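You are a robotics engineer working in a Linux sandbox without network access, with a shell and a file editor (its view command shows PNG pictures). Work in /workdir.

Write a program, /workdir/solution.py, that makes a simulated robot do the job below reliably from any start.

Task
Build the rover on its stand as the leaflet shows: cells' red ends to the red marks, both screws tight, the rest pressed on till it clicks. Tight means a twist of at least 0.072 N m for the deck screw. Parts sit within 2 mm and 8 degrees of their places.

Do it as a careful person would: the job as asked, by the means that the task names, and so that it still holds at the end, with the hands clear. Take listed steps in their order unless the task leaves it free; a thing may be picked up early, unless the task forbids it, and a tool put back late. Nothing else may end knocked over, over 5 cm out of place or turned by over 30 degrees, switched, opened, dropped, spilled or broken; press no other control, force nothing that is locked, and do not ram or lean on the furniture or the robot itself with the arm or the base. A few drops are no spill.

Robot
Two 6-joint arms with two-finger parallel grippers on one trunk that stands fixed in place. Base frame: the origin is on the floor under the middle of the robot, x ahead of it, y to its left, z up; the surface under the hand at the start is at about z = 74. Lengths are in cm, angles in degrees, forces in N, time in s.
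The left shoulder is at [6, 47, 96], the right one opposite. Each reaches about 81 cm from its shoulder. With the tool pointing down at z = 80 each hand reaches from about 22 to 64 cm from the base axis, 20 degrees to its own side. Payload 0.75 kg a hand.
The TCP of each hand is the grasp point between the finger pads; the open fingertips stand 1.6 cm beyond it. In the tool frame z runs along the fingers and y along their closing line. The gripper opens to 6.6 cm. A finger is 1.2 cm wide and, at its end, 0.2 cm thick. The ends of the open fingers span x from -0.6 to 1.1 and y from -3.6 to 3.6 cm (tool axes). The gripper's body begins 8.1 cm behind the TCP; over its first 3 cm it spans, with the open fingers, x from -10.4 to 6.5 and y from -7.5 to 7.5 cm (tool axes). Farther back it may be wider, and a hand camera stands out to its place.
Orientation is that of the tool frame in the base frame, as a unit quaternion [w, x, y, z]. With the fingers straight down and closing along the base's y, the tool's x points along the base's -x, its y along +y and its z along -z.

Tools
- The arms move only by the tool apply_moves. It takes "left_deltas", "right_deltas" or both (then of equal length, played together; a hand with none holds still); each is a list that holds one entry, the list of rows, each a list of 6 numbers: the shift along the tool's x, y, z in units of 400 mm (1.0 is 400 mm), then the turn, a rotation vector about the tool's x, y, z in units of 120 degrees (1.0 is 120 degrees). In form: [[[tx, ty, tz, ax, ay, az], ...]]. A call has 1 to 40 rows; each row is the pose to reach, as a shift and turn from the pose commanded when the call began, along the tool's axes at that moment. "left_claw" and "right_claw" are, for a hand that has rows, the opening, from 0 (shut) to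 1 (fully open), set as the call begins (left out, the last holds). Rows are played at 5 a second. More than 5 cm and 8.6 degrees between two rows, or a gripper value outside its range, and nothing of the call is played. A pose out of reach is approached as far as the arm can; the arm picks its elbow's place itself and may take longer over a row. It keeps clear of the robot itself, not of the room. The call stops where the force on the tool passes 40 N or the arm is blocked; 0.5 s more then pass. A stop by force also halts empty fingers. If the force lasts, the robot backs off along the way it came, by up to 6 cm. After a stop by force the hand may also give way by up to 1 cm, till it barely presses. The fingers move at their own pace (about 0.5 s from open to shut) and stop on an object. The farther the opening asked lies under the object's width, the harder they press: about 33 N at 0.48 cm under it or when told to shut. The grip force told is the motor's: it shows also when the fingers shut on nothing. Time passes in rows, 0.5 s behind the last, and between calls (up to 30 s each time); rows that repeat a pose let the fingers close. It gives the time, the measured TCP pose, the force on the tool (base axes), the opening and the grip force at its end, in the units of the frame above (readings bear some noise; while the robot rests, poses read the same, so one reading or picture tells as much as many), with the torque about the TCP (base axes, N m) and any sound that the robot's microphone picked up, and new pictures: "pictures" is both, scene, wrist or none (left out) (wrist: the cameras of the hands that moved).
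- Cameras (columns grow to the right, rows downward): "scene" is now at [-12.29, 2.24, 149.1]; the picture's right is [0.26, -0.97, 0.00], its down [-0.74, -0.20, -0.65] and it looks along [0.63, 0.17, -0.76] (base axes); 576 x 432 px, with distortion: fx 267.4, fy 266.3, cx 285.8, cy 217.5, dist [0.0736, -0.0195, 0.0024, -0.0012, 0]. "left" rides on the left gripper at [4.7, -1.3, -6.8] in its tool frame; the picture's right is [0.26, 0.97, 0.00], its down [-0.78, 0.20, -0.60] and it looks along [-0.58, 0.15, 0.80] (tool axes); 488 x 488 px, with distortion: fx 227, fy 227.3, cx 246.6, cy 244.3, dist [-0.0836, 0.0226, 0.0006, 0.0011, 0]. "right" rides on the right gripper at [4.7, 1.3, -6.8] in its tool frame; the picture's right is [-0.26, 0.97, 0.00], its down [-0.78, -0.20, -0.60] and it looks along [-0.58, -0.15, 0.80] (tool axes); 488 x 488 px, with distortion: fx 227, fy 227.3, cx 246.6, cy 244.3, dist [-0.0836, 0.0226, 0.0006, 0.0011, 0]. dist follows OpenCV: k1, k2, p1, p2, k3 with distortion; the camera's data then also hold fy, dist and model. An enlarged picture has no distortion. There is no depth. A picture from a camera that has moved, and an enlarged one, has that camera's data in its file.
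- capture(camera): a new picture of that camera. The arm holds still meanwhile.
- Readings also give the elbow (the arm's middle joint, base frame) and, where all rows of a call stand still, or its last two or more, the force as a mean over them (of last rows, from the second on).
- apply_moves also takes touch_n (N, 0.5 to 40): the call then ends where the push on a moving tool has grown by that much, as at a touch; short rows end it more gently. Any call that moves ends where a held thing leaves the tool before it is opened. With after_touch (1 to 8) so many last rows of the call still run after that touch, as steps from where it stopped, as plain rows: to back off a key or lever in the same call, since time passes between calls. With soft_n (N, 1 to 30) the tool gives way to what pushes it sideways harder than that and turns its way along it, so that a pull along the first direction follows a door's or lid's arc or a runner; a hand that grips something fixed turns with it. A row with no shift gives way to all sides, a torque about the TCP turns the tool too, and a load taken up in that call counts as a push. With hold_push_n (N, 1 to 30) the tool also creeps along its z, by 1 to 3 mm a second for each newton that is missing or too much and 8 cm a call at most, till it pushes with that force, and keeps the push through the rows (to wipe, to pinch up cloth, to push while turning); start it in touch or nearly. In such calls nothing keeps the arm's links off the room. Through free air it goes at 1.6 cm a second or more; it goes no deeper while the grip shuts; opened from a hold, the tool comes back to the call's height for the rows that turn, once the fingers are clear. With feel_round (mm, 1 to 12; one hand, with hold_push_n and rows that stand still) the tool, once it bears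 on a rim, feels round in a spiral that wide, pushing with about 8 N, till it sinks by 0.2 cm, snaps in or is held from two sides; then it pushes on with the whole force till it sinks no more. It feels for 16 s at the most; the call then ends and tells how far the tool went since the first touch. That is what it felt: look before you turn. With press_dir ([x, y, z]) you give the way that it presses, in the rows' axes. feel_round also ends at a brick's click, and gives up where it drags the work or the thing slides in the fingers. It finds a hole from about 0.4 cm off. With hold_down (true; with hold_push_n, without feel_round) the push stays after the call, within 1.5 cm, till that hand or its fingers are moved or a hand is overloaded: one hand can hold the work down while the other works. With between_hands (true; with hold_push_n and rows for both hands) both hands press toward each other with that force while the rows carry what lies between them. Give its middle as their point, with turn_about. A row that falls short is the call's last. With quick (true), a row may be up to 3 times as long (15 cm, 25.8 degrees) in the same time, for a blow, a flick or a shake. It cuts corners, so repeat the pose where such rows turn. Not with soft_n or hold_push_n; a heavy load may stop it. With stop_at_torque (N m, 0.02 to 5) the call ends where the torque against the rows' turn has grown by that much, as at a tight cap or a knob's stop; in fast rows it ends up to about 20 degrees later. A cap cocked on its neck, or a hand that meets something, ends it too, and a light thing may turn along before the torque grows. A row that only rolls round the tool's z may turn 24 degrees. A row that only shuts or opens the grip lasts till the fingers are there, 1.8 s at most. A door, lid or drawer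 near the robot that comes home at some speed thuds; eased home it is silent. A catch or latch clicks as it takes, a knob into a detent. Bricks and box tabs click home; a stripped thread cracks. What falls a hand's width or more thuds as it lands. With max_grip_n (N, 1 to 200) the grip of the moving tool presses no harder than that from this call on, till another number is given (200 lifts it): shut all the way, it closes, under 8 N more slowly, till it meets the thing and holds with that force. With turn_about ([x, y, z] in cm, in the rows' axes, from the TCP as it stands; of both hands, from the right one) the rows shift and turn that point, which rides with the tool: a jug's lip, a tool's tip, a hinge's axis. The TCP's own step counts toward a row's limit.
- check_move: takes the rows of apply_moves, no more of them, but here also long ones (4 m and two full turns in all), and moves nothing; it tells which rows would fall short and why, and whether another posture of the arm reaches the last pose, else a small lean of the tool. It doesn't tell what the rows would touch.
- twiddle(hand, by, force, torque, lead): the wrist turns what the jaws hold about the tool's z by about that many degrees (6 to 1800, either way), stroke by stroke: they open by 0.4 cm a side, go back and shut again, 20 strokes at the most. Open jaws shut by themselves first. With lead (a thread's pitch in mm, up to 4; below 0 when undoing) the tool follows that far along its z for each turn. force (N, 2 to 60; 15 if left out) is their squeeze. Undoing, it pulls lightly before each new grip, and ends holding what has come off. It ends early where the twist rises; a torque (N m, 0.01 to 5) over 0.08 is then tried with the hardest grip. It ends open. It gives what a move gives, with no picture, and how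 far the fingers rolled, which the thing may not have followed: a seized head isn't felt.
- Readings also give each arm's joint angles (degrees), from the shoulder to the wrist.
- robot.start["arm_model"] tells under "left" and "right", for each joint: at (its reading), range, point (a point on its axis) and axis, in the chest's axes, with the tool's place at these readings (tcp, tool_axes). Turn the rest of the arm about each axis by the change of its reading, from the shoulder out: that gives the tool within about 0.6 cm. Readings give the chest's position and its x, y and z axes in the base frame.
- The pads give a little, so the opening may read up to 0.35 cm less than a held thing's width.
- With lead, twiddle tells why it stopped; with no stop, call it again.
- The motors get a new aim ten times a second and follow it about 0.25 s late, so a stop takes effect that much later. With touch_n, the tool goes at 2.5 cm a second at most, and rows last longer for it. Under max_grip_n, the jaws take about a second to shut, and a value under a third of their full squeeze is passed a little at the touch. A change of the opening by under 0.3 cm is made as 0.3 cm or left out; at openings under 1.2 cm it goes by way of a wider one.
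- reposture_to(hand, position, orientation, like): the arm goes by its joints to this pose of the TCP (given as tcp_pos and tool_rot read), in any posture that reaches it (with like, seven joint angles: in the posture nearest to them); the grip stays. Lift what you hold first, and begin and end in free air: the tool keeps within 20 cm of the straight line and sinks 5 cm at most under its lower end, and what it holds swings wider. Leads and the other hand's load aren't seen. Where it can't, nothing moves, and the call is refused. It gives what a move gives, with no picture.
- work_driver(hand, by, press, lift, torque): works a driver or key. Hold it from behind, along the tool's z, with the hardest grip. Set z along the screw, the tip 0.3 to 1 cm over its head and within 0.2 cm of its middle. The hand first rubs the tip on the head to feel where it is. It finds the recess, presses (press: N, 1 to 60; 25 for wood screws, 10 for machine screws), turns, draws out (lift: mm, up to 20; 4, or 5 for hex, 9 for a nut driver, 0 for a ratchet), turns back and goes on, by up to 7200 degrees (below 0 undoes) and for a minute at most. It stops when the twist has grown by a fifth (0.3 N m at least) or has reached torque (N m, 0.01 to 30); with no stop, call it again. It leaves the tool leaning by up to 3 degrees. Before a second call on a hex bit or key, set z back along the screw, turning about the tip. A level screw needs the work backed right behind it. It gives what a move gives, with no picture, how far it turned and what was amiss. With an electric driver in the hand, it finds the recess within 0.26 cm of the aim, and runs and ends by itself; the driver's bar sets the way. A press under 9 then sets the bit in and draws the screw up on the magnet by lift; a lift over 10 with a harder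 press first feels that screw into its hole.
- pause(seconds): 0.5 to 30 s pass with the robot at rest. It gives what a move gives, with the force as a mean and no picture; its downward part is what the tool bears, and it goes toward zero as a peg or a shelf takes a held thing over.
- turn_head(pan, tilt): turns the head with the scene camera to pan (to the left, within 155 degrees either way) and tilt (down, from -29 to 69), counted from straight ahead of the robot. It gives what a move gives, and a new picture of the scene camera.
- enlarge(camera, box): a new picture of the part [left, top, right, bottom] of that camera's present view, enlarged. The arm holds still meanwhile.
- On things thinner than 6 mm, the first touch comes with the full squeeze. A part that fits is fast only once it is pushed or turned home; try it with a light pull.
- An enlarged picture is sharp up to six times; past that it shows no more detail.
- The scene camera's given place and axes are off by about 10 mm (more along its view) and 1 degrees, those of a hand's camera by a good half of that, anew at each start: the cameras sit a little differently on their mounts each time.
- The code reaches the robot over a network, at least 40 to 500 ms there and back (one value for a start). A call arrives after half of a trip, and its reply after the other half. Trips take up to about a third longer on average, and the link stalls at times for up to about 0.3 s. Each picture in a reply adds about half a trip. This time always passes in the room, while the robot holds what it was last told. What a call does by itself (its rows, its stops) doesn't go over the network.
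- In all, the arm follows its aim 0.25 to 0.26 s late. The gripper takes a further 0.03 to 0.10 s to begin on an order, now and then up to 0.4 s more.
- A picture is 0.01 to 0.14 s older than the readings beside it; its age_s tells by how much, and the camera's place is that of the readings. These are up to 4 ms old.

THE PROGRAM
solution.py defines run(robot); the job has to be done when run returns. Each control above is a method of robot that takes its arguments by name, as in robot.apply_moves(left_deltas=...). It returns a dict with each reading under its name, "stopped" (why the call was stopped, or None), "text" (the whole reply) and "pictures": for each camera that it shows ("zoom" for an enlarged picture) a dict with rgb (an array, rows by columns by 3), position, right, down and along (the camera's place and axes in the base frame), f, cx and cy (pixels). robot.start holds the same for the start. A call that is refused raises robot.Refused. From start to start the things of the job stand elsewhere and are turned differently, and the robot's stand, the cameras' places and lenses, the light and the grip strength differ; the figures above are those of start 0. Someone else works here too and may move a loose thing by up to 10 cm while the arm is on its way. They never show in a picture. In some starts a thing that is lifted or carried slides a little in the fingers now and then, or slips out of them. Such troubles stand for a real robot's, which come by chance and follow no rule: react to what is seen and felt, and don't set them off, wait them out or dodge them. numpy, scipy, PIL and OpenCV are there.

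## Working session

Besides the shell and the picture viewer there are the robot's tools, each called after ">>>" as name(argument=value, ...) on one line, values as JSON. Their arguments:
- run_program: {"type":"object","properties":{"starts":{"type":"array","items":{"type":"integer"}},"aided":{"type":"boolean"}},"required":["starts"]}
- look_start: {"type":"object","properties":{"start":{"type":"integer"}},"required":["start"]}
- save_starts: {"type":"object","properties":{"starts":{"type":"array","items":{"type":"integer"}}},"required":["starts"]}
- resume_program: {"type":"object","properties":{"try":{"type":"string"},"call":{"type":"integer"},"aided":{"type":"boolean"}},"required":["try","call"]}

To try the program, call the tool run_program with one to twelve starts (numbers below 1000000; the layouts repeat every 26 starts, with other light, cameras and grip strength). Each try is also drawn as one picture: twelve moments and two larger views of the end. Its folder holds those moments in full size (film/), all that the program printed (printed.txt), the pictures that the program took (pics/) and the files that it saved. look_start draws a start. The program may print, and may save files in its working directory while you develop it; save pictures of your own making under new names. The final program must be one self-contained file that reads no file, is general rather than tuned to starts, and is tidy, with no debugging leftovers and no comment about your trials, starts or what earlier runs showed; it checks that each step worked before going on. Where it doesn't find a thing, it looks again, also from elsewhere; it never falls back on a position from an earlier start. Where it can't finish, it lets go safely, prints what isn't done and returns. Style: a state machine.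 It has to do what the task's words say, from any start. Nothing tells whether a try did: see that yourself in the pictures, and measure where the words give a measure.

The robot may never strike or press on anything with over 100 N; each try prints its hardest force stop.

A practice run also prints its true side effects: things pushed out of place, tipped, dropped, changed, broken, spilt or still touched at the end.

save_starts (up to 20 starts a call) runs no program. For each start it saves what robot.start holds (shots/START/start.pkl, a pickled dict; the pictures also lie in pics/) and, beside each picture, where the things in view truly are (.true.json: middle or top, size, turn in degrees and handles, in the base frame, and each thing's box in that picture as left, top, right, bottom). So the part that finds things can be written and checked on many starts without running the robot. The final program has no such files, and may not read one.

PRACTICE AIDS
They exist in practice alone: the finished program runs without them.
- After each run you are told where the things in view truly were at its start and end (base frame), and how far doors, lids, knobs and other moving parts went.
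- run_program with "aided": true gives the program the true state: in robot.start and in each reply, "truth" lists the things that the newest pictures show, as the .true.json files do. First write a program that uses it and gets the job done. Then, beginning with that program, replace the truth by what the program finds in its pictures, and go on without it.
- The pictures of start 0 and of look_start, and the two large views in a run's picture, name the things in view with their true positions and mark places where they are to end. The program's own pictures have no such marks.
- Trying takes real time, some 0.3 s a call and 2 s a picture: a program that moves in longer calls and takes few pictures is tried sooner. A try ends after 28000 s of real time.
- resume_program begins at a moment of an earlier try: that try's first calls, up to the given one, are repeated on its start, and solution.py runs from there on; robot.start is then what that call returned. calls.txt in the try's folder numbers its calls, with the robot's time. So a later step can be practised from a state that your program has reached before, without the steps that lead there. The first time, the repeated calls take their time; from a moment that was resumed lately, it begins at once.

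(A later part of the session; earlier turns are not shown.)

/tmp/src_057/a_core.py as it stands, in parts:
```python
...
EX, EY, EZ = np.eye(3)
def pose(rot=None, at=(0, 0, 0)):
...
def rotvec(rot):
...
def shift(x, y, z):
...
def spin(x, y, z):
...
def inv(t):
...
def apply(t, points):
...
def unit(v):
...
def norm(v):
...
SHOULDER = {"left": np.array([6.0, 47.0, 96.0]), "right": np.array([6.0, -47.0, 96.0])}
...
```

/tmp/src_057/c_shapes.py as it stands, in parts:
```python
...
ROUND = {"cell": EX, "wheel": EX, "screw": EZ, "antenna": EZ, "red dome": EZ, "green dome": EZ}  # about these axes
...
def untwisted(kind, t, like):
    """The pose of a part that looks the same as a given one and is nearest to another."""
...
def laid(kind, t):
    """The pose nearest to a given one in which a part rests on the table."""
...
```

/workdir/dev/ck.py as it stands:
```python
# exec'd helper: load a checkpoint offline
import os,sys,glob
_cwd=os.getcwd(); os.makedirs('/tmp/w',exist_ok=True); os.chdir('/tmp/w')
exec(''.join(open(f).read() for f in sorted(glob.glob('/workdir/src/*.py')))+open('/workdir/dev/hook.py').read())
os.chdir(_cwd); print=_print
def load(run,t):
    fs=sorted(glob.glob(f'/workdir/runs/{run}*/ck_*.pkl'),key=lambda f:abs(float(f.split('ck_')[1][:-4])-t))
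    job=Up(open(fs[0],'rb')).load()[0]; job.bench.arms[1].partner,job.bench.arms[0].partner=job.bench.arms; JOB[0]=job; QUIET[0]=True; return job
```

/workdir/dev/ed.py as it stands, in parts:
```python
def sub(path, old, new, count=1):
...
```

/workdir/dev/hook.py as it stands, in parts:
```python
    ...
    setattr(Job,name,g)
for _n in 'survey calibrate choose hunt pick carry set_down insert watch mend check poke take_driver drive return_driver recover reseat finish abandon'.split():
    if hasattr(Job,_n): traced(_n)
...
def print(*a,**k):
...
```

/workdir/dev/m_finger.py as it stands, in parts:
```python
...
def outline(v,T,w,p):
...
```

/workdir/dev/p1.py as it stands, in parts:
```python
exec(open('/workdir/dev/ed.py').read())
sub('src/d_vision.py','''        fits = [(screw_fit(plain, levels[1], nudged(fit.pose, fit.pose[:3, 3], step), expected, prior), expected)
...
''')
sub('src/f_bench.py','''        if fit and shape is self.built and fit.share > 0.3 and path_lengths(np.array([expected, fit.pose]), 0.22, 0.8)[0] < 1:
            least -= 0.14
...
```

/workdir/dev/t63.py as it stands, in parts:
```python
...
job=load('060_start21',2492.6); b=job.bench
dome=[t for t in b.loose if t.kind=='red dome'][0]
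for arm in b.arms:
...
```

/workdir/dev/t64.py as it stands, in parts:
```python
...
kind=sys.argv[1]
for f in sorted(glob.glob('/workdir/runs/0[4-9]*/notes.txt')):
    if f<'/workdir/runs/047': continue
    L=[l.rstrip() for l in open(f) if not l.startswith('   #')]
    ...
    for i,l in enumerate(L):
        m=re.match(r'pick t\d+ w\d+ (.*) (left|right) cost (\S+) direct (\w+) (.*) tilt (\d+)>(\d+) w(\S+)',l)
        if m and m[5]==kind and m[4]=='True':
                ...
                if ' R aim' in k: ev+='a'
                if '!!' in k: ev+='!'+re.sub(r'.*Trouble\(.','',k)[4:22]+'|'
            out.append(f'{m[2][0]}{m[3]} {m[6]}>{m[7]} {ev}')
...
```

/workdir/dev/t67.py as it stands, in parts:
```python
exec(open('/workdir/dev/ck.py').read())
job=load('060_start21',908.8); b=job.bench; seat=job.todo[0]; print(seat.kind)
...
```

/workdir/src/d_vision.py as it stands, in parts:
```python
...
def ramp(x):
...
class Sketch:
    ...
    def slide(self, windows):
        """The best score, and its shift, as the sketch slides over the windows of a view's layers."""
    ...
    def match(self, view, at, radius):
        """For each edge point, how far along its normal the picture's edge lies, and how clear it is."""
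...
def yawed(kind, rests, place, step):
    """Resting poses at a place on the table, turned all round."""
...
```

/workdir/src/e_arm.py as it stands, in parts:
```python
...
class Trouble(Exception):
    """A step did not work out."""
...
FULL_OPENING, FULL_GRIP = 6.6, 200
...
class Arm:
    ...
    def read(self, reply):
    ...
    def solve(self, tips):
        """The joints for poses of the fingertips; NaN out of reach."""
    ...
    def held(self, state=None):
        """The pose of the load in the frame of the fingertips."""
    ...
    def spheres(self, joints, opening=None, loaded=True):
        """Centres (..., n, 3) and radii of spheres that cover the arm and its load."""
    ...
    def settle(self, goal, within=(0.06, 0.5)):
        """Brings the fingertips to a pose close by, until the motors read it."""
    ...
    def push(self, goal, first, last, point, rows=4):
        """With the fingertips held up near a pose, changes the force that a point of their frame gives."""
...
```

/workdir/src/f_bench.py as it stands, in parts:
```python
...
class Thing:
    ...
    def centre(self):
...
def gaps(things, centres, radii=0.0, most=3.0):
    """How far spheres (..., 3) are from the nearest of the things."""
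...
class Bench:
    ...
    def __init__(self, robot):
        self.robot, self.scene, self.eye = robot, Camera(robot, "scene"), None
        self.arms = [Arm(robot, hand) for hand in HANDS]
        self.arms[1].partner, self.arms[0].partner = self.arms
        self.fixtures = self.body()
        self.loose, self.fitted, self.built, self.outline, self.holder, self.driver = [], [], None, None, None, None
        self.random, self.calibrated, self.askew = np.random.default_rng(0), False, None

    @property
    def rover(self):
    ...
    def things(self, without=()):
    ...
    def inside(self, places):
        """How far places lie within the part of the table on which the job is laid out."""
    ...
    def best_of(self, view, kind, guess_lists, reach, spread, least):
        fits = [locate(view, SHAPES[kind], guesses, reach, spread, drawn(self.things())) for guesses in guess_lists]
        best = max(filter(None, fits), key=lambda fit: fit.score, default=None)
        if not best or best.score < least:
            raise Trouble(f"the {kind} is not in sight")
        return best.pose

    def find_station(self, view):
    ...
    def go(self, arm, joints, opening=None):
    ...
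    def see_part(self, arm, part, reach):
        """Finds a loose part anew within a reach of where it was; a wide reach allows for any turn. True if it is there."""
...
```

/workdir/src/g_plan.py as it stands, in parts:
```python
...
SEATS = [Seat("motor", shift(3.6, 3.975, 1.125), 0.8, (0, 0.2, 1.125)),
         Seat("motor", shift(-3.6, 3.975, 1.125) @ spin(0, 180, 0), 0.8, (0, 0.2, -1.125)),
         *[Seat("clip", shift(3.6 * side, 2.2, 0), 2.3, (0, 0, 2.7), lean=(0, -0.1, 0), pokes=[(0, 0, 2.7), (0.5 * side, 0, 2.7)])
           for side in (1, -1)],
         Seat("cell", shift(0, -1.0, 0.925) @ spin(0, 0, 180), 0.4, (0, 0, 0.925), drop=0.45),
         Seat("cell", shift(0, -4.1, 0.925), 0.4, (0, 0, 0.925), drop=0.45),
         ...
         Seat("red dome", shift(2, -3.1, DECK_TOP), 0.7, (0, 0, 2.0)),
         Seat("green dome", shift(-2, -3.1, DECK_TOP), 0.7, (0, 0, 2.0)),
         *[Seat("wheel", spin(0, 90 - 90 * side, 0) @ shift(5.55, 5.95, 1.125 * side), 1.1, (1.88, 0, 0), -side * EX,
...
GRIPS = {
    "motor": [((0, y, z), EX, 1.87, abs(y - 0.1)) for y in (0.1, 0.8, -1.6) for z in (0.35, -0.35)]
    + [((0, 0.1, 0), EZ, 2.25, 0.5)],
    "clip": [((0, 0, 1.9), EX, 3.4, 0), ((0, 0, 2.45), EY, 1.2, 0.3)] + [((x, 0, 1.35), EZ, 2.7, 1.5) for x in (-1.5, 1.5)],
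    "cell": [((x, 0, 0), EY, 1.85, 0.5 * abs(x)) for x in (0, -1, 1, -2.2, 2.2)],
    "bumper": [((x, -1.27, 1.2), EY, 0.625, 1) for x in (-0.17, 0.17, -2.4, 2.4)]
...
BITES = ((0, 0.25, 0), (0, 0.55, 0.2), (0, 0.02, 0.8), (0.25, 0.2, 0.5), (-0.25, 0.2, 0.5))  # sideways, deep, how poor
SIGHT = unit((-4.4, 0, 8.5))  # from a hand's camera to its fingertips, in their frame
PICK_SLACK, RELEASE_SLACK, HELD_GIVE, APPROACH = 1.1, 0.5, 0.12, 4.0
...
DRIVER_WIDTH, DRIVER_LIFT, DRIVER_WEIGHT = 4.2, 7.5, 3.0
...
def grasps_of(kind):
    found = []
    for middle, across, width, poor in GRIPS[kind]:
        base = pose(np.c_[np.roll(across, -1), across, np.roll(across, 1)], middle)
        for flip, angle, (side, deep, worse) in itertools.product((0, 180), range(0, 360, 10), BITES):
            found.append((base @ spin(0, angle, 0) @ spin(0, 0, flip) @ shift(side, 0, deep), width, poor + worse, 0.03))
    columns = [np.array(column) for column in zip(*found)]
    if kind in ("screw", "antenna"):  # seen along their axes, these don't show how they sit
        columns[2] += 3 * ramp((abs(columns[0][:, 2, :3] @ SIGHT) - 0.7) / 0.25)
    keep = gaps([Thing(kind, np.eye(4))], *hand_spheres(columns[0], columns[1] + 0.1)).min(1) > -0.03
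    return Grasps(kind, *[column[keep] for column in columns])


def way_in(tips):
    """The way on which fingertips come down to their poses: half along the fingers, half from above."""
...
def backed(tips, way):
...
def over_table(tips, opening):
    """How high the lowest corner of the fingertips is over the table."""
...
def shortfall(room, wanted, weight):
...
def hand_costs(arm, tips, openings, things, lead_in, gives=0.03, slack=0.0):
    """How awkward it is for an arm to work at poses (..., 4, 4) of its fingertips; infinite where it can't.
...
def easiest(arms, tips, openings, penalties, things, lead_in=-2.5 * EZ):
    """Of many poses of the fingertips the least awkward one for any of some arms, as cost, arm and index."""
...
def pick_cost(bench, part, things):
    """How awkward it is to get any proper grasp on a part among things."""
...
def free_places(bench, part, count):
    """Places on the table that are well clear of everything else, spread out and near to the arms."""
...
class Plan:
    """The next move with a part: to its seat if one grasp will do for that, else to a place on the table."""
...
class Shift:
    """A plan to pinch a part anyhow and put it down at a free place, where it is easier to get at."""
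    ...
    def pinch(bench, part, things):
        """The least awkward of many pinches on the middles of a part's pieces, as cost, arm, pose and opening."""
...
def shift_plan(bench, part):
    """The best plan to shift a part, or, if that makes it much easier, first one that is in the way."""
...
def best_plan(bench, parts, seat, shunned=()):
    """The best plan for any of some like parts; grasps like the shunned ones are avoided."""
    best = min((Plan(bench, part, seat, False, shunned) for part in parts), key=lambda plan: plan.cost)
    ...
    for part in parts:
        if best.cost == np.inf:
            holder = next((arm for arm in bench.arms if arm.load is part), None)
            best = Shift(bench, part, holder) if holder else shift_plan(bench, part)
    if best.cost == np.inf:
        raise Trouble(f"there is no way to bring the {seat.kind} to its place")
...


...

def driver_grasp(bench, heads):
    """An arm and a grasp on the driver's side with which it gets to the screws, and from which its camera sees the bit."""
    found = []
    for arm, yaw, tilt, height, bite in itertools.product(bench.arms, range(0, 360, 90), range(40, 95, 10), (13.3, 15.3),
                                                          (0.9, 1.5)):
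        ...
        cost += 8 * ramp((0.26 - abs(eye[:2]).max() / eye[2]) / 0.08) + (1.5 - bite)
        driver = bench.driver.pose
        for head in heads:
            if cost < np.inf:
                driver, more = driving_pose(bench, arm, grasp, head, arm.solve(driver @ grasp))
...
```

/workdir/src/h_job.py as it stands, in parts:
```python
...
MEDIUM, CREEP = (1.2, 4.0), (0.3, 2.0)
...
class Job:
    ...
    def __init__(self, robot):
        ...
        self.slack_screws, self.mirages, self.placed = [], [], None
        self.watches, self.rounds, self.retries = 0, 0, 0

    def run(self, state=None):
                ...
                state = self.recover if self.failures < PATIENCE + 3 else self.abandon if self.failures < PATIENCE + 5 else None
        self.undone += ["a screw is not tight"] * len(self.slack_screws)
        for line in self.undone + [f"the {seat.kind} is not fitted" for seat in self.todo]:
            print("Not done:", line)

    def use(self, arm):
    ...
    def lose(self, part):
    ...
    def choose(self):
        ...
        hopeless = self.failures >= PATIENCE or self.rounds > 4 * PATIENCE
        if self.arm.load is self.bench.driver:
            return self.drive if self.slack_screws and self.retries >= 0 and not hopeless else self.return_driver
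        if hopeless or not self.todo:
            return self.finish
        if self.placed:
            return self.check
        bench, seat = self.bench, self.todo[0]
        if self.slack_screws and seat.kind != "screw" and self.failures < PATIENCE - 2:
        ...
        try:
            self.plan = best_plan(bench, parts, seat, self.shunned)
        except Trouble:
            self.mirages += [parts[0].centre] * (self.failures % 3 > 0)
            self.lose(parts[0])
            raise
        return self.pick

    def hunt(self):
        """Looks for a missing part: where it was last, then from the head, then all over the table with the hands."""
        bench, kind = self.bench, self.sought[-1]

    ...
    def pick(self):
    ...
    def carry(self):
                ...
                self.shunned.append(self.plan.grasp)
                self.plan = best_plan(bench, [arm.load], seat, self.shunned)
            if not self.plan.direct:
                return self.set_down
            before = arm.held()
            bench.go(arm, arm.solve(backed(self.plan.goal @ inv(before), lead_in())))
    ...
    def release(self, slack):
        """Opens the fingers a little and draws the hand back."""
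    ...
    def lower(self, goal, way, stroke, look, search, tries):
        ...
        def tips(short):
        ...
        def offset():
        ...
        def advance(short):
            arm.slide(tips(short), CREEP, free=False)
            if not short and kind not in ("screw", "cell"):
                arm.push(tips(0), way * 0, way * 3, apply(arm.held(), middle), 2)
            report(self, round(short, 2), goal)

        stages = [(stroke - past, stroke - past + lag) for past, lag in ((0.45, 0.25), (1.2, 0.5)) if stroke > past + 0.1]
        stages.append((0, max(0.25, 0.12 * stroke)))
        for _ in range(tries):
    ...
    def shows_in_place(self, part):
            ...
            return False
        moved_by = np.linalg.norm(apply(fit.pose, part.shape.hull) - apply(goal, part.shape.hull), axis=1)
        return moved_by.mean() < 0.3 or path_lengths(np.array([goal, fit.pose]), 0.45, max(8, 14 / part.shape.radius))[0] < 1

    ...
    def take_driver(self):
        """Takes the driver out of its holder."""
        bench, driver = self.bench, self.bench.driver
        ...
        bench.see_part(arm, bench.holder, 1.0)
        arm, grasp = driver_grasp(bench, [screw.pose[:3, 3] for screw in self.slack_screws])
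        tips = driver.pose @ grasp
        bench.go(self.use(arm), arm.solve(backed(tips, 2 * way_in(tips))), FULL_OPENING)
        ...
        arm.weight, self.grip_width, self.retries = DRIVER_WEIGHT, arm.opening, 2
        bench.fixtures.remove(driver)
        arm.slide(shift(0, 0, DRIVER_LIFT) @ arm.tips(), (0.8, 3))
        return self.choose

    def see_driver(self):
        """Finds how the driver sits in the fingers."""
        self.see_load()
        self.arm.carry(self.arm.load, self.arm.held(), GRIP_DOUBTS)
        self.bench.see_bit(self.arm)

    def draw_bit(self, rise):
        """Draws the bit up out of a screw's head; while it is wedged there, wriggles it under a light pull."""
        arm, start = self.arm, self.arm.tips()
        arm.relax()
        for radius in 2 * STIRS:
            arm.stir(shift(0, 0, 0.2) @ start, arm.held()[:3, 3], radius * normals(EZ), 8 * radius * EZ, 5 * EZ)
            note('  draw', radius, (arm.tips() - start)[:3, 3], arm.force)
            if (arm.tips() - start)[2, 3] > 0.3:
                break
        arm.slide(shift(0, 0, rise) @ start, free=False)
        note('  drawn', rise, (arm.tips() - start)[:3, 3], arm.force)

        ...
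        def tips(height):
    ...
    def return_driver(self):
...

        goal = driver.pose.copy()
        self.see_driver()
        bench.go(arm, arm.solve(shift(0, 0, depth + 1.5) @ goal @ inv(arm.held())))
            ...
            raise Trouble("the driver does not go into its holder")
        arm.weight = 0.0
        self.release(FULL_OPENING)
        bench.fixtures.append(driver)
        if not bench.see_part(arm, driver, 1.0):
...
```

```bash
cd /workdir && cat > dev/t68.py <<'E'
exec(open('/workdir/dev/ck.py').read())
import re,collections
rows=[]
for f in sorted(glob.glob('/workdir/runs/0[4-9]*/notes.txt')):
    if f<'/workdir/runs/047': continue
    run=f.split('/')[3]; L=[l.rstrip() for l in open(f) if not l.startswith('   #')]
    for i,l in enumerate(L):
        m=re.match(r'pick t\d+ w\d+ (.*) (left|right) cost (\S+) direct (\w+) (.*) tilt (\d+)>(\d+) w(\S+)',l)
        if m and m[5] in('cell','red dome','green dome','antenna') and m[8]!='None':
            ev='';t=None;st='pick'
            for k in L[i+1:]:
                if k.startswith('choose'): t=float(k.split()[1][1:]); break
                if re.match(r'\w+ t\d',k): st=k.split()[0]
                if '!!' in k: ev+=st+':'+('LEFT' if 'held thing' in k else re.sub(r'.*Trouble\(.','',k)[4:30])+'|'
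            if t is None: continue
            try: job=load(run,t)
            except Exception as e: continue
            p=job.plan
            if not p.width: continue
            g=p.grasp; ax=ROUND[m[5]]; mid=min((np.array(x[0],float) for x in GRIPS[m[5]]),key=lambda c:norm(c-g[:3,3]))
            loc=inv(g)@np.r_[mid,1]
            # distance of the pad's edge beyond the axis, across the axis
            a=g[:3,:3].T@ax; pad=np.array([(x,0,z) for x in(-.5,.5) for z in (0,)])-loc[:3]
            n=np.cross(a,EY); n=n/max(norm(n),1e-6); n*=np.sign(n[2]) or 1
            rows.append((m[5],round(float(-loc[2]),2),round(float(abs(loc[0])),2),round(float((pad@n).max()),2),int(m[6]),p.width,ev,run))
c=collections.defaultdict(list)
for r in rows: c[(r[0].split()[-1],r[5],r[1],r[2])].append(r)
for k in sorted(c): print(k,len(c[k]),[round(r[3],1) for r in c[k]],[(r[3],r[4],r[6],r[7][:3]+r[7][9:]) for r in c[k] if r[6]])
E
time python3 dev/t68.py
```

```text
Traceback (most recent call last):
  File "/workdir/dev/t68.py", line 19, in <module>
    if not p.width: continue
           ^^^^^^^
AttributeError: 'NoneType' object has no attribute 'width'

real	0m0.440s
user	0m0.583s
sys	0m0.056s
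```

```bash
cd /workdir && sed -n '70,100p' dev/hook.py | cut -c1-260
```

```text
        if isinstance(o,Shape): return next((('shape',k) for k,v in SHAPES.items() if v is o),None)
        if isinstance(o,Seat): return ('seat',SEATS.index(o))
        if isinstance(o,Plan): return ('none',0)
class Up(pickle.Unpickler):
    def persistent_load(s,p): return {'robot':lambda k:ROBOT[0],'class':lambda k:globals()[k],'shape':lambda k:SHAPES[k],'seat':lambda k:SEATS[k],'none':lambda k:None}[p[0]](p[1])
def checkpoint(job):
    with open(f'ck_{NOW[0]:.1f}.pkl','wb') as f: Pk(f).dump((job,CALLS[0],NOW[0],[a.reading for a in job.bench.arms]))
    note('CK call',CALLS[0])
def start_number():
    m=re.search(r'start(\d+)',os.getcwd()); return int(m.group(1)) if m else -1
def get_job(robot):
    "a fresh job, or the one saved at the moment that is resumed"
    ROBOT[0]=Proxy(robot)
    if robot.start['time_s']<1: return Job(ROBOT[0]),False
    fs=sorted(glob.glob(f'/workdir/runs/*_start{start_number()}*/ck_*.pkl'),key=lambda f:abs(float(f.split('ck_')[1][:-4])-robot.start['time_s']))
    job,CALLS[0],NOW[0],_=Up(open(fs[0],'rb')).load(); note('resumed',fs[0],robot.start['time_s'],[a.reading[:3,3]-robot.start.get(a.hand+'_tcp_pos',0) for a in job.bench.arms])
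    for k,v in Job(Fresh(job)).__dict__.items(): job.__dict__.setdefault(k,v)
    for t in job.bench.things(): t.__dict__.setdefault("vetted",False); t.__dict__.setdefault("driven",False); t.__dict__.setdefault('shifts',0)
    job.bench.arms[1].partner,job.bench.arms[0].partner=job.bench.arms; job.bench.fixtures[:3]=job.bench.body()
    for a in job.bench.arms: a.heard=''; a.force=np.zeros(3)
    if job.bench.driver.pose[2,3]>76 and job.bench.driver in job.bench.fixtures: job.bench.driver.pose=job.bench.holder.pose@IN_HOLDER
    job.bench.calibrated=True; job.bench.__dict__.setdefault("askew",None)
    if job.bench.fixtures[0].margin<3: job.bench.fixtures[:3]=job.bench.body()
    JOB[0]=job; return job,True
class Fresh:
    def __init__(s,job): s.start=pickle.load(open('/workdir/shots/0/start.pkl','rb'))
def run(robot):
    job,resumed=get_job(robot); job.run(job.choose if resumed else None)
_print=print
def print(*a,**k):
    if k: return _print(*a,**k)
```

```bash
cd /workdir && awk '/^pick t808/,/^hunt/' runs/060_start24/notes.txt | cut -c1-150; sed -n 344,350p runs/060_start24/calls.txt | cut -c1-200; cat > dev/t69.py <<'E'
exec(open('/workdir/dev/ck.py').read())
job=load('060_start24',808); b=job.bench; seat=job.todo[0]
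cells=[t for t in b.loose if t.kind=='cell']; print([(c.centre.round(1),c.pose[:3,0].round(2),c.shifts,c.vetted) for c in cells])
p=best_plan(b,cells,seat); t=p.part.pose@p.pick
print(p.cost,p.direct,p.grasp.round(2),t.round(2),p.opening,over_table(t,p.opening),p.arm.solve(t))
print(pick_cost(b,cells[0],b.things()))
s=shift_plan(b,cells[0]); print(s.cost,s.pick.round(2))
q=Plan(b,cells[0],seat,True,()); print(q.cost,q.direct,q.grasp.round(2))
E
python3 dev/t69.py
```

```text
pick t808 w530 cell right cost 10.7 direct True cell tilt 25>18 w1.85 at [62. -9. 75.]
   #123 cell 0.95 sh1.00 [ 0.03 -0.19 -0.16  0.28 -0.32 -0.58] n1 r0.8 0.1s
   #124 cell 0.93 sh1.00 [ 0.01  0.02 -0.11  0.61 -1.82 -0.01] n1 r0.8 0.1s
   > 348 apply_moves stopped in row 2 (right hand): the held thing left the tool; the commanded pose is now the measured one
  !! Trouble('the right arm was stopped: stopped in row 2 (right hand): the held thing left the tool; the commanded pose is now the measured one')
recover t834 w540 cell
CK call 352
choose t840 w542 cell
   #125 cell -1.00 sh0.00 [0. 0. 0. 0. 0. 0.] n25 r2.5 0.1s
hunt t842 w544 cell
344 825.8 s enlarge
345 828.4 s apply_moves
346 830.1 s apply_moves
347 832.5 s apply_moves
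348 833.9 s apply_moves
349 835.0 s reposture_to
350 835.9 s reposture_to
[(array([62.2, -8.9, 74.9]), array([ 0.16, -0.99, -0.  ]), 0, True)]
10.6569687414967 True [[-0.98  0.   -0.17  2.2 ]
 [ 0.    1.    0.    0.  ]
 [ 0.17  0.   -0.98 -0.02]
 [ 0.    0.    0.    1.  ]] [[ -0.22   0.91   0.34  62.52]
 [  0.96   0.15   0.23 -11.01]
 [  0.16   0.38  -0.91  74.9 ]
 [  0.     0.     0.     1.  ]] 2.95 0.20075379967124718 [ 31.15  63.7   44.16   5.7   47.52 113.05]
4.404316106438073
3.4187716997467787 [[-0.78  0.44 -0.45  2.58]
 [ 0.39  0.9   0.22  0.14]
 [ 0.49 -0.01 -0.87 -0.31]
 [ 0.    0.    0.    1.  ]]
10.6569687414967 True [[-0.98  0.   -0.17  2.2 ]
 [ 0.    1.    0.    0.  ]
 [ 0.17  0.   -0.98 -0.02]
 [ 0.    0.    0.    1.  ]]
```

```bash
cd /workdir && cat > dev/p2.py <<'E'
exec(open('/workdir/dev/ed.py').read())
sub('src/g_plan.py','''            found.append((base @ spin(0, angle, 0) @ spin(0, 0, flip) @ shift(side, 0, deep), width, poor + worse, 0.03))
''','''            tips = base @ spin(0, angle, 0) @ spin(0, 0, flip) @ shift(side, 0, deep)
            if kind in ROLLING and not across @ ROUND[kind]:
                worse += 2.5 * ramp(1 - (deep + 0.5 * abs(tips[:3, 2] @ ROUND[kind])) / 0.25)
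            found.append((tips, width, poor + worse, 0.03))
''')
sub('src/g_plan.py','''SIGHT = unit(''','''ROLLING = ("cell", "antenna", "red dome", "green dome")  # these shoot out of a shallow bite
SIGHT = unit(''')
sub('src/h_job.py','''            if not short and kind not in ("screw", "cell"):
                arm.push(tips(0), way * 0, way * 3, apply(arm.held(), middle), 2)
''','''            if not short and kind not in ("screw", "cell"):
                arm.push(tips(0), way * 0, way * 3, apply(arm.held(), middle), 2)
            for _ in range(2):
                if kind == "cell" and abs((offset() - aside) @ goal[:3, 0]) > 0.06:
                    arm.slide(tips(short), CREEP, free=False)
''')
sub('src/h_job.py','''        moved_by = np.linalg.norm(apply(fit.pose, part.shape.hull) - apply(goal, part.shape.hull), axis=1)
        return''','''        found = untwisted(part.kind, fit.pose, goal)
        moved_by = np.linalg.norm(apply(found, part.shape.hull) - apply(goal, part.shape.hull), axis=1)
        if part.kind != "screw" and not self.todo[0].clicks:
            return moved_by.max() < 0.42
        return''')
E
python3 dev/p2.py; python3 dev/t69.py | cut -c1-200; cat > dev/t70.py <<'E'
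exec(open('/workdir/dev/ck.py').read())
job=load('057_start17',1085); b=job.bench; arm=b.arms[1]
print([(t.kind,t.centre.round(1),t.pose[:3,2].round(2)) for t in b.loose if t.kind=='screw'], b.holder.pose[:3,3],rotvec(b.holder.pose),b.holder.shape.bounds.round(1).tolist(),b.driver.shape.bounds.round(1).tolist())
s=[t for t in b.loose if t.kind=='screw' and t.centre[0]>60][0]
for m in (0,-0.3,-0.6,-1.0,-30):
    b.driver.margin=m; b.holder.margin=m if m>-5 else 0; t0=time.time()
    c,a,t,o=Shift.pinch(b,s,b.things()); b.driver.margin=b.holder.margin=0
    if c<np.inf:
        q=a.solve(np.array([t,backed(t,way_in(t))])); cc,r=a.spheres(q,o)
        print(m,round(c,1),t[:3,2].round(2),t[:3,1].round(2),o.round(1),q[0].round(0),[(gaps([th],cc,r).min(1).round(2),gaps([th],cc,r).argmin(1)) for th in (b.driver,b.holder)],round(time.time()-t0))
    else: print(m,c)
E
python3 dev/t70.py
```

```text
[(array([62.2, -8.9, 74.9]), array([ 0.16, -0.99, -0.  ]), 0, True)]
12.306282214249968 True [[-0.94  0.   -0.34  1.9 ]
 [ 0.    1.    0.    0.  ]
 [ 0.34  0.   -0.94 -0.1 ]
 [ 0.    0.    0.    1.  ]] [[ -0.28   0.91   0.3   62.5 ]
 [  0.91   0.15   0.39 -10.71]
 [  0.32   0.38  -0.87  74.83]
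 [  0.     0.     0.     1.  ]] 2.95 0.04653676443226118 [27.91 62.32 49.08 22.14 42.2  98.04]
4.733778514012361
3.4187716997467787 [[-0.78  0.44 -0.45  2.58]
 [ 0.39  0.9   0.22  0.14]
 [ 0.49 -0.01 -0.87 -0.31]
 [ 0.    0.    0.    1.  ]]
12.306282214249968 True [[-0.94  0.   -0.34  1.9 ]
 [ 0.    1.    0.    0.  ]
 [ 0.34  0.   -0.94 -0.1 ]
 [ 0.    0.    0.    1.  ]]
[('screw', array([ 63.4, -16.4,  74.4]), array([-0.83, -0.53,  0.17]))] [ 54.32 -21.31  73.56] [  0.25  -0.09 -80.86] [[[-5.3, -3.5, 0.0], [5.3, 3.5, 7.1]], [[-0.5, -0.5, 7.1], [0.5, 0.5, 7.1]]] [[[-0.3, -0.3, 0.0], [0.3, 0.3, 2.4]], [[-0.3, -0.3, 2.4], [0.3, 0.3, 4.0]], [[-0.3, -0.3, 4.0], [0.3, 0.3, 8.6]], [[-1.4, -1.4, 8.6], [1.4, 1.4, 11.2]], [[-2.1, -2.1, 11.2], [2.1, 2.1, 22.0]], [[2.0, -1.3, 12.6], [2.1, 1.3, 19.0]], [[-2.1, -1.3, 12.6], [-2.0, 1.3, 19.0]], [[-0.4, -3.1, 9.8], [0.4, 0.0, 10.7]], [[-0.4, 0.0, 9.8], [0.4, 2.1, 10.7]]]
0 inf
-0.3 inf
-0.6 inf
-1.0 10.8 [ 0.41 -0.05 -0.91] [-0.01  1.   -0.06] 3.0 [ 35.  66.  41. -22.  56.  40.] [(array([-0.6 , -0.52]), array([17,  3])), (array([-0.64,  1.67]), array([ 22, 127]))] 2
-30 5.0 [ 0.26  0.12 -0.96] [ 0.21 -0.98 -0.07] 2.2 [  31.   66.   39.   -5.   59. -162.] [(array([-3.61, -2.5 ]), array([133,  15])), (array([1.04, 2.23]), array([19, 72]))] 2
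```

```bash
cd /workdir && sed -n '125,212p' src/c_shapes.py | cut -c1-200; sed -n '/^def upright/,/^def lumps/p' src/d_vision.py
```

```text
    """The stand's foot and the posts that fence the chassis in."""
    def post(xs, ys):
        return box(xs, ys, (-2.5, 0), "steel")

    return (box((-4.93, 4.93), (-8.07, 8.77), (-2.8, -2.5), "steel") + post((-1, 1), (-7.68, -7.28)) + post((-1, 1), (7.9, 8.3))
            + mirrored(post((5.45, 5.85), (-4.5, -2.9)) + post((5.45, 5.85), (-0.3, 1.3)), 0))


def leaflet_solids():
    """The board with the leaflet's grid and its darkest pictures, from the middle of its front edge."""
    def printed(outline, colour):
        return prism(outline, (0, 0.02), colour)

    out = box((-21, 21), (0, 29.7), (-0.5, 0), "table") + box((-21, 21), (-0.3, 0), (-0.5, 0), "black")
    for y in (0.8, 9.5, 18.1, 26.8):
        out += box((-20, 20), (y - 0.04, y + 0.04), (0, 0.02), "table")
    for x in (-20, -12, -4, 4, 12, 20):
        out += box((x - 0.04, x + 0.04), (9.5 if x > 0 else 0.8, 26.8), (0, 0.02), "table")
    out += printed([(-19.7, 20.9), (-16, 23.5), (-12.4, 21.2), (-15.7, 19)], "teal")
    out += printed([(5.7, 22.4), (7.1, 23.8), (10.2, 22.6), (9, 20.8)], "sky")
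    return moved(shift(0, 0, 0.3) @ spin(60.5, 0, 0), out) + box((-21, 21), (1, 15), (0, 0.4), "table")


def finger_solids(opening):
    """The fingers in the frame of their tips: first their ends, then their roots."""
    def section(back, grow=0.0):
        return [(x, opening / 2 + y, -back) for x in (-0.5 - 0.365 * back - grow, 0.5 + 0.195 * back + grow)
                for y in (0.103 * back, 0.143 + 0.448 * back + grow)]

    root = solid(section(4.0, 0.05) + section(7.0, 0.2) + [(x, y, -9.7) for x, y, _ in section(5.5)], "black")
    return mirrored(solid(section(0) + section(4.2), "black", 30), 1), mirrored(root, 1)


SOLIDS = {"chassis": chassis_solids(), "motor": motor_solids(), "clip": clip_solids(), "cell": cell_solids(),
          "bumper": bumper_solids(), "deck": deck_solids(),
          "screw": screw_solids("glitter"),
          "plain screw": screw_solids("shiny") + spot(0.36, 0.42, "table") + spot(0.29, 0.423, "steel"),
          "controller": controller_solids(), "shield": shield_solids(), "sonar": sonar_solids(),
          "red dome": dome_solids("red"), "green dome": dome_solids("green"), "antenna": antenna_solids(),
          "wheel": wheel_solids(), "bit": bit_solids(), "handle": handle_solids(), "driver": bit_solids() + handle_solids(),
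          "stand": stand_solids(), "leaflet": leaflet_solids(),
          "holder": box((-5.28, 5.28), (-3.5, 3.5), (0, 7.07), "wood") + spot(0.5, 7.07, "black"),
          "platform": box((-30, 14.5), (-75, 75), (74, 84), "black"), "turret": rod(7, (-12, -1), "black")}
IN_HOLDER = shift(0, 0, 0.7)
SOLIDS["driver in holder"] = SOLIDS["holder"] + moved(IN_HOLDER, SOLIDS["driver"])
SHAPES = {name: Shape(solids) for name, solids in SOLIDS.items()}


def resting(kind, down, raised=0.0):
    """The pose of a part that lies on the face nearest to a direction, with its centre over the origin."""
    shape = SHAPES[kind]
    faces = ConvexHull(shape.points).equations
    face = faces[(faces[:, :3] @ unit(down)).argmax()]
    t = pose(Rotation.align_vectors([-EZ], [face[:3]])[0].as_matrix())
    return shift(*-apply(t, shape.centre)[:2], raised - face[3]) @ t


# For each kind of part: the colour to look for, and how it can lie. First come the ways in which the kit is laid out.
LOOKS = {"motor": ("yellow", [-EZ, EZ], [-EX, EY]), "clip": ("orange", [EY], [-EZ, EZ, EX]), "cell": ("sky", [-EZ], []),
         "bumper": ("black", [-EZ], [(0, 0.2, 1), -EY, EY]), "deck": ("grey", [-EZ], []),
         "screw": ("glitter", [(0, 1, -0.2)], [EZ, -EZ]), "controller": ("navy", [-EZ], [EZ, EX, -EX]),
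         "shield": ("green", [-EZ], [EZ, EX]), "sonar": ("navy", [(0, -1, -0.08)], [-EZ, (0, 1, 0.15)]),
         "red dome": ("red", [EY], [-EZ]), "green dome": ("green", [EY], [-EZ]), "antenna": ("black", [EY], [-EZ]),
         "wheel": ("black", [-EZ], [EX, (-1, 0, -0.25)])}
TABLE_RESTS = {kind: [(resting(kind, down), 0.0 if k < len(usual) else 0.5) for k, down in enumerate(usual + rare)]
               for kind, (_, usual, rare) in LOOKS.items()}
PROPPED = {"wheel": [resting("wheel", -EZ, 0.4)], "deck": [resting("deck", -EZ, 1.2)]}
USUAL_RESTS = {kind: [t for t, risk in rests if not risk] + PROPPED.get(kind, []) for kind, rests in TABLE_RESTS.items()}
RESTS = {kind: USUAL_RESTS[kind] + [t for t, risk in rests if risk] for kind, rests in TABLE_RESTS.items()}
RESTS["holder"], RESTS["driver"], PROPPED["driver"] = [np.eye(4)], [IN_HOLDER], [IN_HOLDER]
ROUND = {"cell": EX, "wheel": EX, "screw": EZ, "antenna": EZ, "red dome": EZ, "green dome": EZ}  # about these axes
KIT = {"deck": 1, "wheel": 2, "motor": 2, "cell": 2, "controller": 1, "sonar": 1, "shield": 1, "clip": 2, "red dome": 1,
       "green dome": 1, "bumper": 1, "antenna": 1, "screw": 2}


def untwisted(kind, t, like):
    """The pose of a part that looks the same as a given one and is nearest to another."""
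    axis = ROUND.get(kind, 0 * EZ)
    return t @ spin(*axis * (rotvec(inv(t) @ like) @ axis))


def laid(kind, t):
    """The pose nearest to a given one in which a part rests on the table."""
    middle = SHAPES[kind].centre
    x, y, z = apply(t, middle)
    rest = min(RESTS[kind], key=lambda r: angle_between(r[2, :3], t[2, :3]) + abs(apply(r, middle)[2] + TABLE_TOP - z))
    m = t[:3, :3] @ rest[:3, :3].T
    return shift(x, y, TABLE_TOP) @ spin(0, 0, np.degrees(np.arctan2(m[1, 0] - m[0, 1], m[0, 0] + m[1, 1]))) @ rest
def upright(kind, t):
    """Whether a part is round about the vertical."""
    return kind in ROUND and abs(t[2, :3] @ ROUND[kind]) > 0.9


def yawed(kind, rests, place, step):
    """Resting poses at a place on the table, turned all round."""
    return [shift(place[0], place[1], TABLE_TOP) @ spin(0, 0, yaw) @ rest for rest in rests
            for yaw in range(0, 1 if upright(kind, rest) else 360, step)]


def patch_size(shape):
    return np.sqrt(np.prod(np.sort(shape.high - shape.low)[1:])) * 0.75


def search(view, kind, rests, others, allowed, count):
    """Yields fits of a part that lies on the table where the view shows its colour."""
    shape = SHAPES[kind]
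    height = TABLE_TOP + apply(rests[0], shape.centre)[2]
    slope = 6 if kind == "deck" else 2
    for place in seeds(view, LOOKS[kind][0], patch_size(shape), height, others, allowed, count):
        fit = locate(view, shape, yawed(kind, rests, place, 10 if shape.radius > 4 else 15), 0.3 + 0.7 * shape.radius,
                     (3, 3, 0.3, slope, slope, 10), others)
        if fit and fit.share > 0.3:
            yield fit


def lumps(view, others, allowed):
```

```bash
cd /workdir && cat > dev/p3.py <<'E'
exec(open('/workdir/dev/ed.py').read())
sub('src/g_plan.py','''def driver_grasp(bench, heads):
    """An arm and a grasp on the driver's side with which it gets to the screws, and from which its camera sees the bit."""
    found = []
''','''def laying_pose(bench, arm, grasp):
    """The easiest pose of the driver on a free part of the table, with a grasp on top and its bar untouched, and its cost."""
    down, things = np.round(unit(grasp[:3, 2] * [1, 1, 0])), bench.things([bench.driver])
    rest = shift(0, 0, DRIVER_WIDTH / 2) @ pose(np.array([EZ, np.cross(EZ, down), -down])) @ shift(0, 0, -14)
    poses = np.array([t for place in free_places(bench, bench.driver, 9) for t in yawed("driver", [rest], place, 20)])
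    axes = poses[:, :3, 3] + np.arange(0, 23, 2)[:, None, None] * poses[:, :3, 2]
    room = np.minimum(gaps(things, axes, 2.5), bench.inside(axes) + 1).min(0)
    far = np.linalg.norm((poses @ grasp)[:, :2, 3] - SHOULDER[arm.hand][:2], axis=1) / 20
    cost, _, best = easiest([arm], poses @ grasp, FULL_OPENING, shortfall(room - 0.5, 2.5, 6) + far, things)
    return poses[best or 0], cost if down @ EY >= 0 else np.inf


def hidden_by_driver(bench, part):
    """Whether a part would be much easier to get at with the driver out of its holder."""
    if bench.driver.perched or norm(part.centre - bench.holder.centre) > 20:
        return False
    return Shift.pinch(bench, part, bench.things([bench.driver]))[0] + 5 < Shift.pinch(bench, part, bench.things())[0]


def driver_grasp(bench, heads, to_lay):
    """An arm and a grasp on the driver's side with which it gets to the screws, and from which its camera sees the bit."""
    found = []
''')
sub('src/g_plan.py','''        driver = bench.driver.pose
        for head in heads:
''','''        if bench.driver.perched:
            cost += hand_costs(arm, (bench.driver_home @ grasp)[None], FULL_OPENING, bench.things(), -DRIVER_LIFT * EZ)[0]
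        if to_lay and cost < np.inf:
            cost += laying_pose(bench, arm, grasp)[1]
        driver = bench.driver.pose
        for head in heads:
''')
sub('src/f_bench.py','''        self.random, self.calibrated, self.askew = np.random.default_rng(0), False, None
''','''        self.random, self.calibrated, self.askew, self.driver_home = np.random.default_rng(0), False, None, None
''')
sub('src/h_job.py','''        self.watches, self.rounds, self.retries = 0, 0, 0
''','''        self.watches, self.rounds, self.retries, self.clearing = 0, 0, 0, False
''')
sub('src/h_job.py','''len(self.slack_screws)
        for line''','''len(self.slack_screws)
        if self.bench.driver and self.bench.driver.perched:
            self.undone.append("the driver is not back in its holder")
        for line''')
sub('src/h_job.py','''        if self.arm.load is self.bench.driver:
            return self.drive if self.slack_screws and self.retries >= 0 and not hopeless else self.return_driver
        if hopeless or not self.todo:
            return self.finish
''','''        if self.arm.load is self.bench.driver:
            if hopeless or self.retries < 0:
                return self.return_driver
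            return self.lay_driver if self.clearing else self.drive if self.slack_screws else self.return_driver
        if hopeless or not self.todo:
            return self.take_driver if self.bench.driver.perched and not hopeless else self.finish
''')
sub('src/h_job.py','''        try:
            self.plan = best_plan(bench, parts, seat, self.shunned)
        except Trouble:
            self.mirages += [parts[0].centre] * (self.failures % 3 > 0)
            self.lose(parts[0])
            raise
        return self.pick
''','''        self.plan = best_plan(bench, parts, seat, self.shunned)
        self.clearing = (self.plan.cost == np.inf or self.failures > 3) and hidden_by_driver(bench, parts[0])
        if self.clearing:
            return self.take_driver
        if self.plan.cost == np.inf:
            self.mirages += [parts[0].centre] * (self.failures % 3 > 0)
            self.lose(parts[0])
            raise Trouble(f"there is no way to bring the {seat.kind} to its place")
        return self.pick
''')
sub('src/g_plan.py','''    if best.cost == np.inf:
        raise Trouble(f"there is no way to bring the {seat.kind} to its place")
    return best
''','''    return best
''')
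sub('src/h_job.py','''                self.plan = best_plan(bench, [arm.load], seat, self.shunned)
''','''                self.plan = best_plan(bench, [arm.load], seat, self.shunned)
                if self.plan.cost == np.inf:
                    raise Trouble(f"the {seat.kind}, as it is held, can't be brought anywhere")
''')
sub('src/h_job.py','''        """Takes the driver out of its holder."""''','''        """Takes the driver out of its holder, or from where it was laid."""''')
sub('src/h_job.py','''for screw in self.slack_screws])
''','''for screw in self.slack_screws], self.clearing)
''')
sub('src/h_job.py','''        bench.fixtures.remove(driver)
        arm.slide(shift(0, 0, DRIVER_LIFT) @ arm.tips(), (0.8, 3))
        return self.choose
''','''        bench.fixtures.remove(driver)
        bench.driver_home = bench.driver_home if driver.perched else driver.pose
        arm.slide(shift(0, 0, DRIVER_LIFT) @ arm.tips(), (0.8, 3))
        return self.choose

    def lay_driver(self):
        """Lays the driver on the table for the time being, as it keeps the hands from a part where it stands."""
        bench, arm, driver = self.bench, self.arm, self.bench.driver
        goal, cost = laying_pose(bench, arm, inv(arm.held()))
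        if cost == np.inf:
            raise Trouble("there is no place to lay the driver")
        bench.go(arm, arm.solve(shift(0, 0, 3) @ goal @ inv(arm.held())))
        self.see_driver()
        arm.settle(shift(0, 0, 0.6) @ goal @ inv(arm.held()), (0.15, 1))
        arm.slide(shift(0, 0, -0.1) @ goal @ inv(arm.held()), CREEP, free=False)
        driver.pose, driver.perched, arm.weight, self.clearing = goal, True, 0.0, False
        self.release(FULL_OPENING)
        bench.fixtures.append(driver)
        bench.see_part(arm, driver, 1.5)
        return self.choose
''')
sub('src/h_job.py','''        goal = driver.pose.copy()
''','''        goal = bench.driver_home.copy()
''')
sub('src/h_job.py','''        arm.weight = 0.0
        self.release(FULL_OPENING)
''','''        driver.pose, driver.perched, arm.weight, self.clearing = goal, False, 0.0, False
        self.release(FULL_OPENING)
''')
sub('dev/hook.py','take_driver drive','take_driver lay_driver drive')
sub('dev/hook.py','''job.bench.__dict__.setdefault("askew",None)''','''job.bench.__dict__.setdefault("askew",None); job.bench.__dict__.setdefault("driver_home",job.bench.driver.pose)''')
sub('dev/hook.py','''if job.bench.driver.pose[2,3]>76 and job.bench.driver in''','''if job.bench.driver.pose[2,3]>76 and not job.bench.driver.perched and job.bench.driver in''')
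E
python3 dev/p3.py; sed -n 262,275p src/g_plan.py; cat > dev/t71.py <<'E'
exec(open('/workdir/dev/ck.py').read())
job=load('057_start17',1085); b=job.bench; b.driver_home=b.driver.pose
s=[t for t in b.loose if t.kind=='screw' and t.centre[0]>60][0]
t0=time.time(); print(hidden_by_driver(b,s),time.time()-t0,job.slack_screws,b.outline.round(1))
arm,g=driver_grasp(b,[x.pose[:3,3] for x in job.slack_screws],True); print(arm.hand,g.round(2),time.time()-t0)
goal,c=laying_pose(b,arm,g); print(goal.round(2),c,np.linalg.det(goal),apply(goal,b.driver.shape.points).min(0),arm.solve(goal@g),arm.solve(b.driver.pose@g))
print([(t.kind,t.centre[:2].round()) for t in b.things()])
b.driver.pose=goal; b.driver.perched=True
arm,g=driver_grasp(b,[(b.rover@x.pose)[:3,3] for x in SEATS[8:10]],False); print(arm.hand,g.round(2),time.time()-t0)
p=best_plan(b,[s],job.todo[0]); print(p.cost,p.direct,type(p))
E
python3 dev/t71.py
```

```text
        apart = np.linalg.norm(places - places[best], axis=1) > 8
        places, room = places[apart], room[apart]
    return chosen


class Plan:
    """The next move with a part: to its seat if one grasp will do for that, else to a place on the table."""

    def __init__(self, bench, part, seat, relays, shunned):
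        self.part, self.cost, grasps = part, np.inf, grasps_of(part.kind)
        holder = next((arm for arm in bench.arms if arm.load is part), None)
        grasps = grasps.with_that_of(holder) if holder else grasps
        self.picks = (holding_options(bench, holder, grasps) if holder
                      else pick_options(bench, part, grasps, shunned, bench.things()))
True 3.014084815979004 [<__main__.Thing object at 0x7f9b63462670>] [[  1.   -0.1 -85.2]
 [  0.9   0.4 -88.2]
 [ -1.    0.   31.9]
 [ -0.5   0.9 -49.8]
 [  0.5   0.9 -97.5]
 [ -1.   -0.3  24.6]
 [ -0.3  -0.9  -8.2]
 [  0.2  -1.  -35. ]
 [ -1.    0.2  22.8]
 [ -1.    0.2  26. ]
 [ -0.1   1.  -76.4]
 [  0.1   1.  -82.9]
 [  0.4  -0.9 -50.4]
 [  0.2  -1.  -38. ]
 [ -0.    1.  -79.5]
 [ -0.    1.  -77.1]
 [  0.2   1.  -90.7]
 [  0.1   1.  -86.3]]
right [[-0.    1.    0.    0.  ]
 [ 0.34 -0.    0.94  0.85]
 [ 0.94  0.   -0.34 14.99]
 [ 0.    0.    0.    1.  ]] 7.322550058364868
[[  0.    0.   -1.   63. ]
 [  1.    0.    0.  -10. ]
 [  0.   -1.    0.   76.1]
 [  0.    0.    0.    1. ]] 3.1586149090292226 1.0 [ 41.05 -12.1   74.01] [ 48.82  48.62  73.31 -23.32  47.01  59.42] [  41.04   27.36  115.05 -133.19   40.98  -31.63]
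[('platform', array([-8., -1.])), ('turret', array([ 6., 46.])), ('turret', array([  6., -49.])), ('stand', array([48., 12.])), ('leaflet', array([78.,  1.])), ('holder', array([ 54., -21.])), ('driver', array([ 54., -21.])), ('lump', array([38., 36.])), ('lump', array([ 41., -20.])), ('lump', array([55., -2.])), ('lump', array([61., 23.])), ('lump', array([50., 69.])), ('chassis', array([48., 12.])), ('motor', array([51.,  8.])), ('motor', array([51., 17.])), ('clip', array([50.,  9.])), ('clip', array([50., 16.])), ('cell', array([46., 13.])), ('cell', array([43., 12.])), ('bumper', array([41., 12.])), ('deck', array([48., 12.])), ('screw', array([41., 14.])), ('wheel', array([55., -1.])), ('wheel', array([61., 23.])), ('controller', array([49., 49.])), ('sonar', array([63., 36.])), ('shield', array([72., 40.])), ('green dome', array([33., -8.])), ('antenna', array([36., 19.])), ('screw', array([ 63., -16.])), ('red dome', array([31.,  9.]))]
right [[-0.    1.    0.    0.  ]
 [ 0.34 -0.    0.94  0.85]
 [ 0.94  0.   -0.34 14.99]
 [ 0.    0.    0.    1.  ]] 11.302424430847168
25.867949268302667 True <class '__main__.Plan'>
```

```bash
cd /workdir && cat > dev/p4.py <<'E'
exec(open('/workdir/dev/ed.py').read())
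sub('src/g_plan.py','''def laying_pose(bench, arm, grasp):
    """The easiest pose of the driver on a free part of the table, with a grasp on top and its bar untouched, and its cost."""''',
'''def laying_pose(bench, arm, grasp, part):
    """The easiest pose of the driver on the table, away from a part, with a grasp on top and its bar free, and its cost."""''')
sub('src/g_plan.py','''    cost, _, best = easiest([arm], poses @ grasp, FULL_OPENING, shortfall(room - 0.5, 2.5, 6) + far, things)
''','''    near = 20 * ramp(1 - np.linalg.norm(axes - part.centre, axis=2).min(0) / 18)
    cost, _, best = easiest([arm], poses @ grasp, FULL_OPENING, shortfall(room - 0.5, 2.5, 6) + far + near, things)
''')
sub('src/g_plan.py','''def driver_grasp(bench, heads, to_lay):
    """An arm and a grasp on the driver's side with which it gets to the screws, and from which its camera sees the bit."""
''','''def driver_grasp(bench, heads, hidden):
    """An arm and a grasp on the driver's side with which it gets to the screws, and from which its camera sees the bit.

    If a part is hidden by the driver, the grasp also serves to lay it down."""
''')
sub('src/g_plan.py','''        if to_lay and cost < np.inf:
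            cost += laying_pose(bench, arm, grasp)[1]''','''        if hidden and cost < np.inf:
            cost += laying_pose(bench, arm, grasp, hidden)[1]''')
sub('src/h_job.py','self.retries, self.clearing = 0, 0, 0, False','self.retries, self.hidden = 0, 0, 0, None')
sub('src/h_job.py','self.lay_driver if self.clearing else','self.lay_driver if self.hidden else')
sub('src/h_job.py','''        self.clearing = (self.plan.cost == np.inf or self.failures > 3) and hidden_by_driver(bench, parts[0])
        if self.clearing:
            return''','''        if (self.plan.cost == np.inf or self.failures > 3) and hidden_by_driver(bench, parts[0]):
            self.hidden, parts[0].vetted = parts[0], False
            return''')
sub('src/h_job.py','self.slack_screws], self.clearing)','self.slack_screws], self.hidden)')
sub('src/h_job.py','laying_pose(bench, arm, inv(arm.held()))','laying_pose(bench, arm, inv(arm.held()), self.hidden)')
sub('src/h_job.py','self.clearing = goal, True, 0.0, False','self.hidden = goal, True, 0.0, None')
sub('src/h_job.py','self.clearing = goal, False, 0.0, False','self.hidden = goal, False, 0.0, None')
E
python3 dev/p4.py; sed -i 's/slack_screws\],True)/slack_screws],s)/; s/laying_pose(b,arm,g)/laying_pose(b,arm,g,s)/; s/SEATS\[8:10\]\],False)/SEATS[8:10]],None)/; s/,b.outline.round(1))/,np.array(free_places(b,b.driver,9))[:,:2].tolist())/; /^print(\[(t.kind/d' dev/t71.py; echo 'p=shift_plan(b,s); print(p.cost,p.goal[:3,3])' >> dev/t71.py; python3 dev/t71.py
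```

```text
True 3.095414161682129 [<__main__.Thing object at 0x7fa09b9613b0>] [[36.0, 0.0], [44.0, -1.0], [41.0, -9.0], [46.0, 26.0], [38.0, 49.0], [49.0, 34.0], [49.0, -10.0], [55.0, 40.0], [37.0, 26.0]]
right [[-0.    1.    0.    0.  ]
 [ 0.34 -0.    0.94  1.41]
 [ 0.94  0.   -0.34 12.79]
 [ 0.    0.    0.    1.  ]] 7.20957088470459
[[-0.87  0.   -0.5  48.  ]
 [ 0.5   0.   -0.87  3.12]
 [ 0.   -1.    0.   76.1 ]
 [ 0.    0.    0.    1.  ]] 8.411323184572844 1.0 [ 35.44 -16.71  74.01] [ 48.08  41.28  89.67   5.48  30.29 -20.34] [  40.58   31.32  113.73 -135.98   42.55  -28.4 ]
right [[-0.    1.    0.    0.  ]
 [ 0.34 -0.    0.94  0.85]
 [ 0.94  0.   -0.34 12.99]
 [ 0.    0.    0.    1.  ]] 11.118820428848267
25.867949268302667 True <class '__main__.Plan'>
5.023486229716169 [ 30.17 -20.13  74.44]
```

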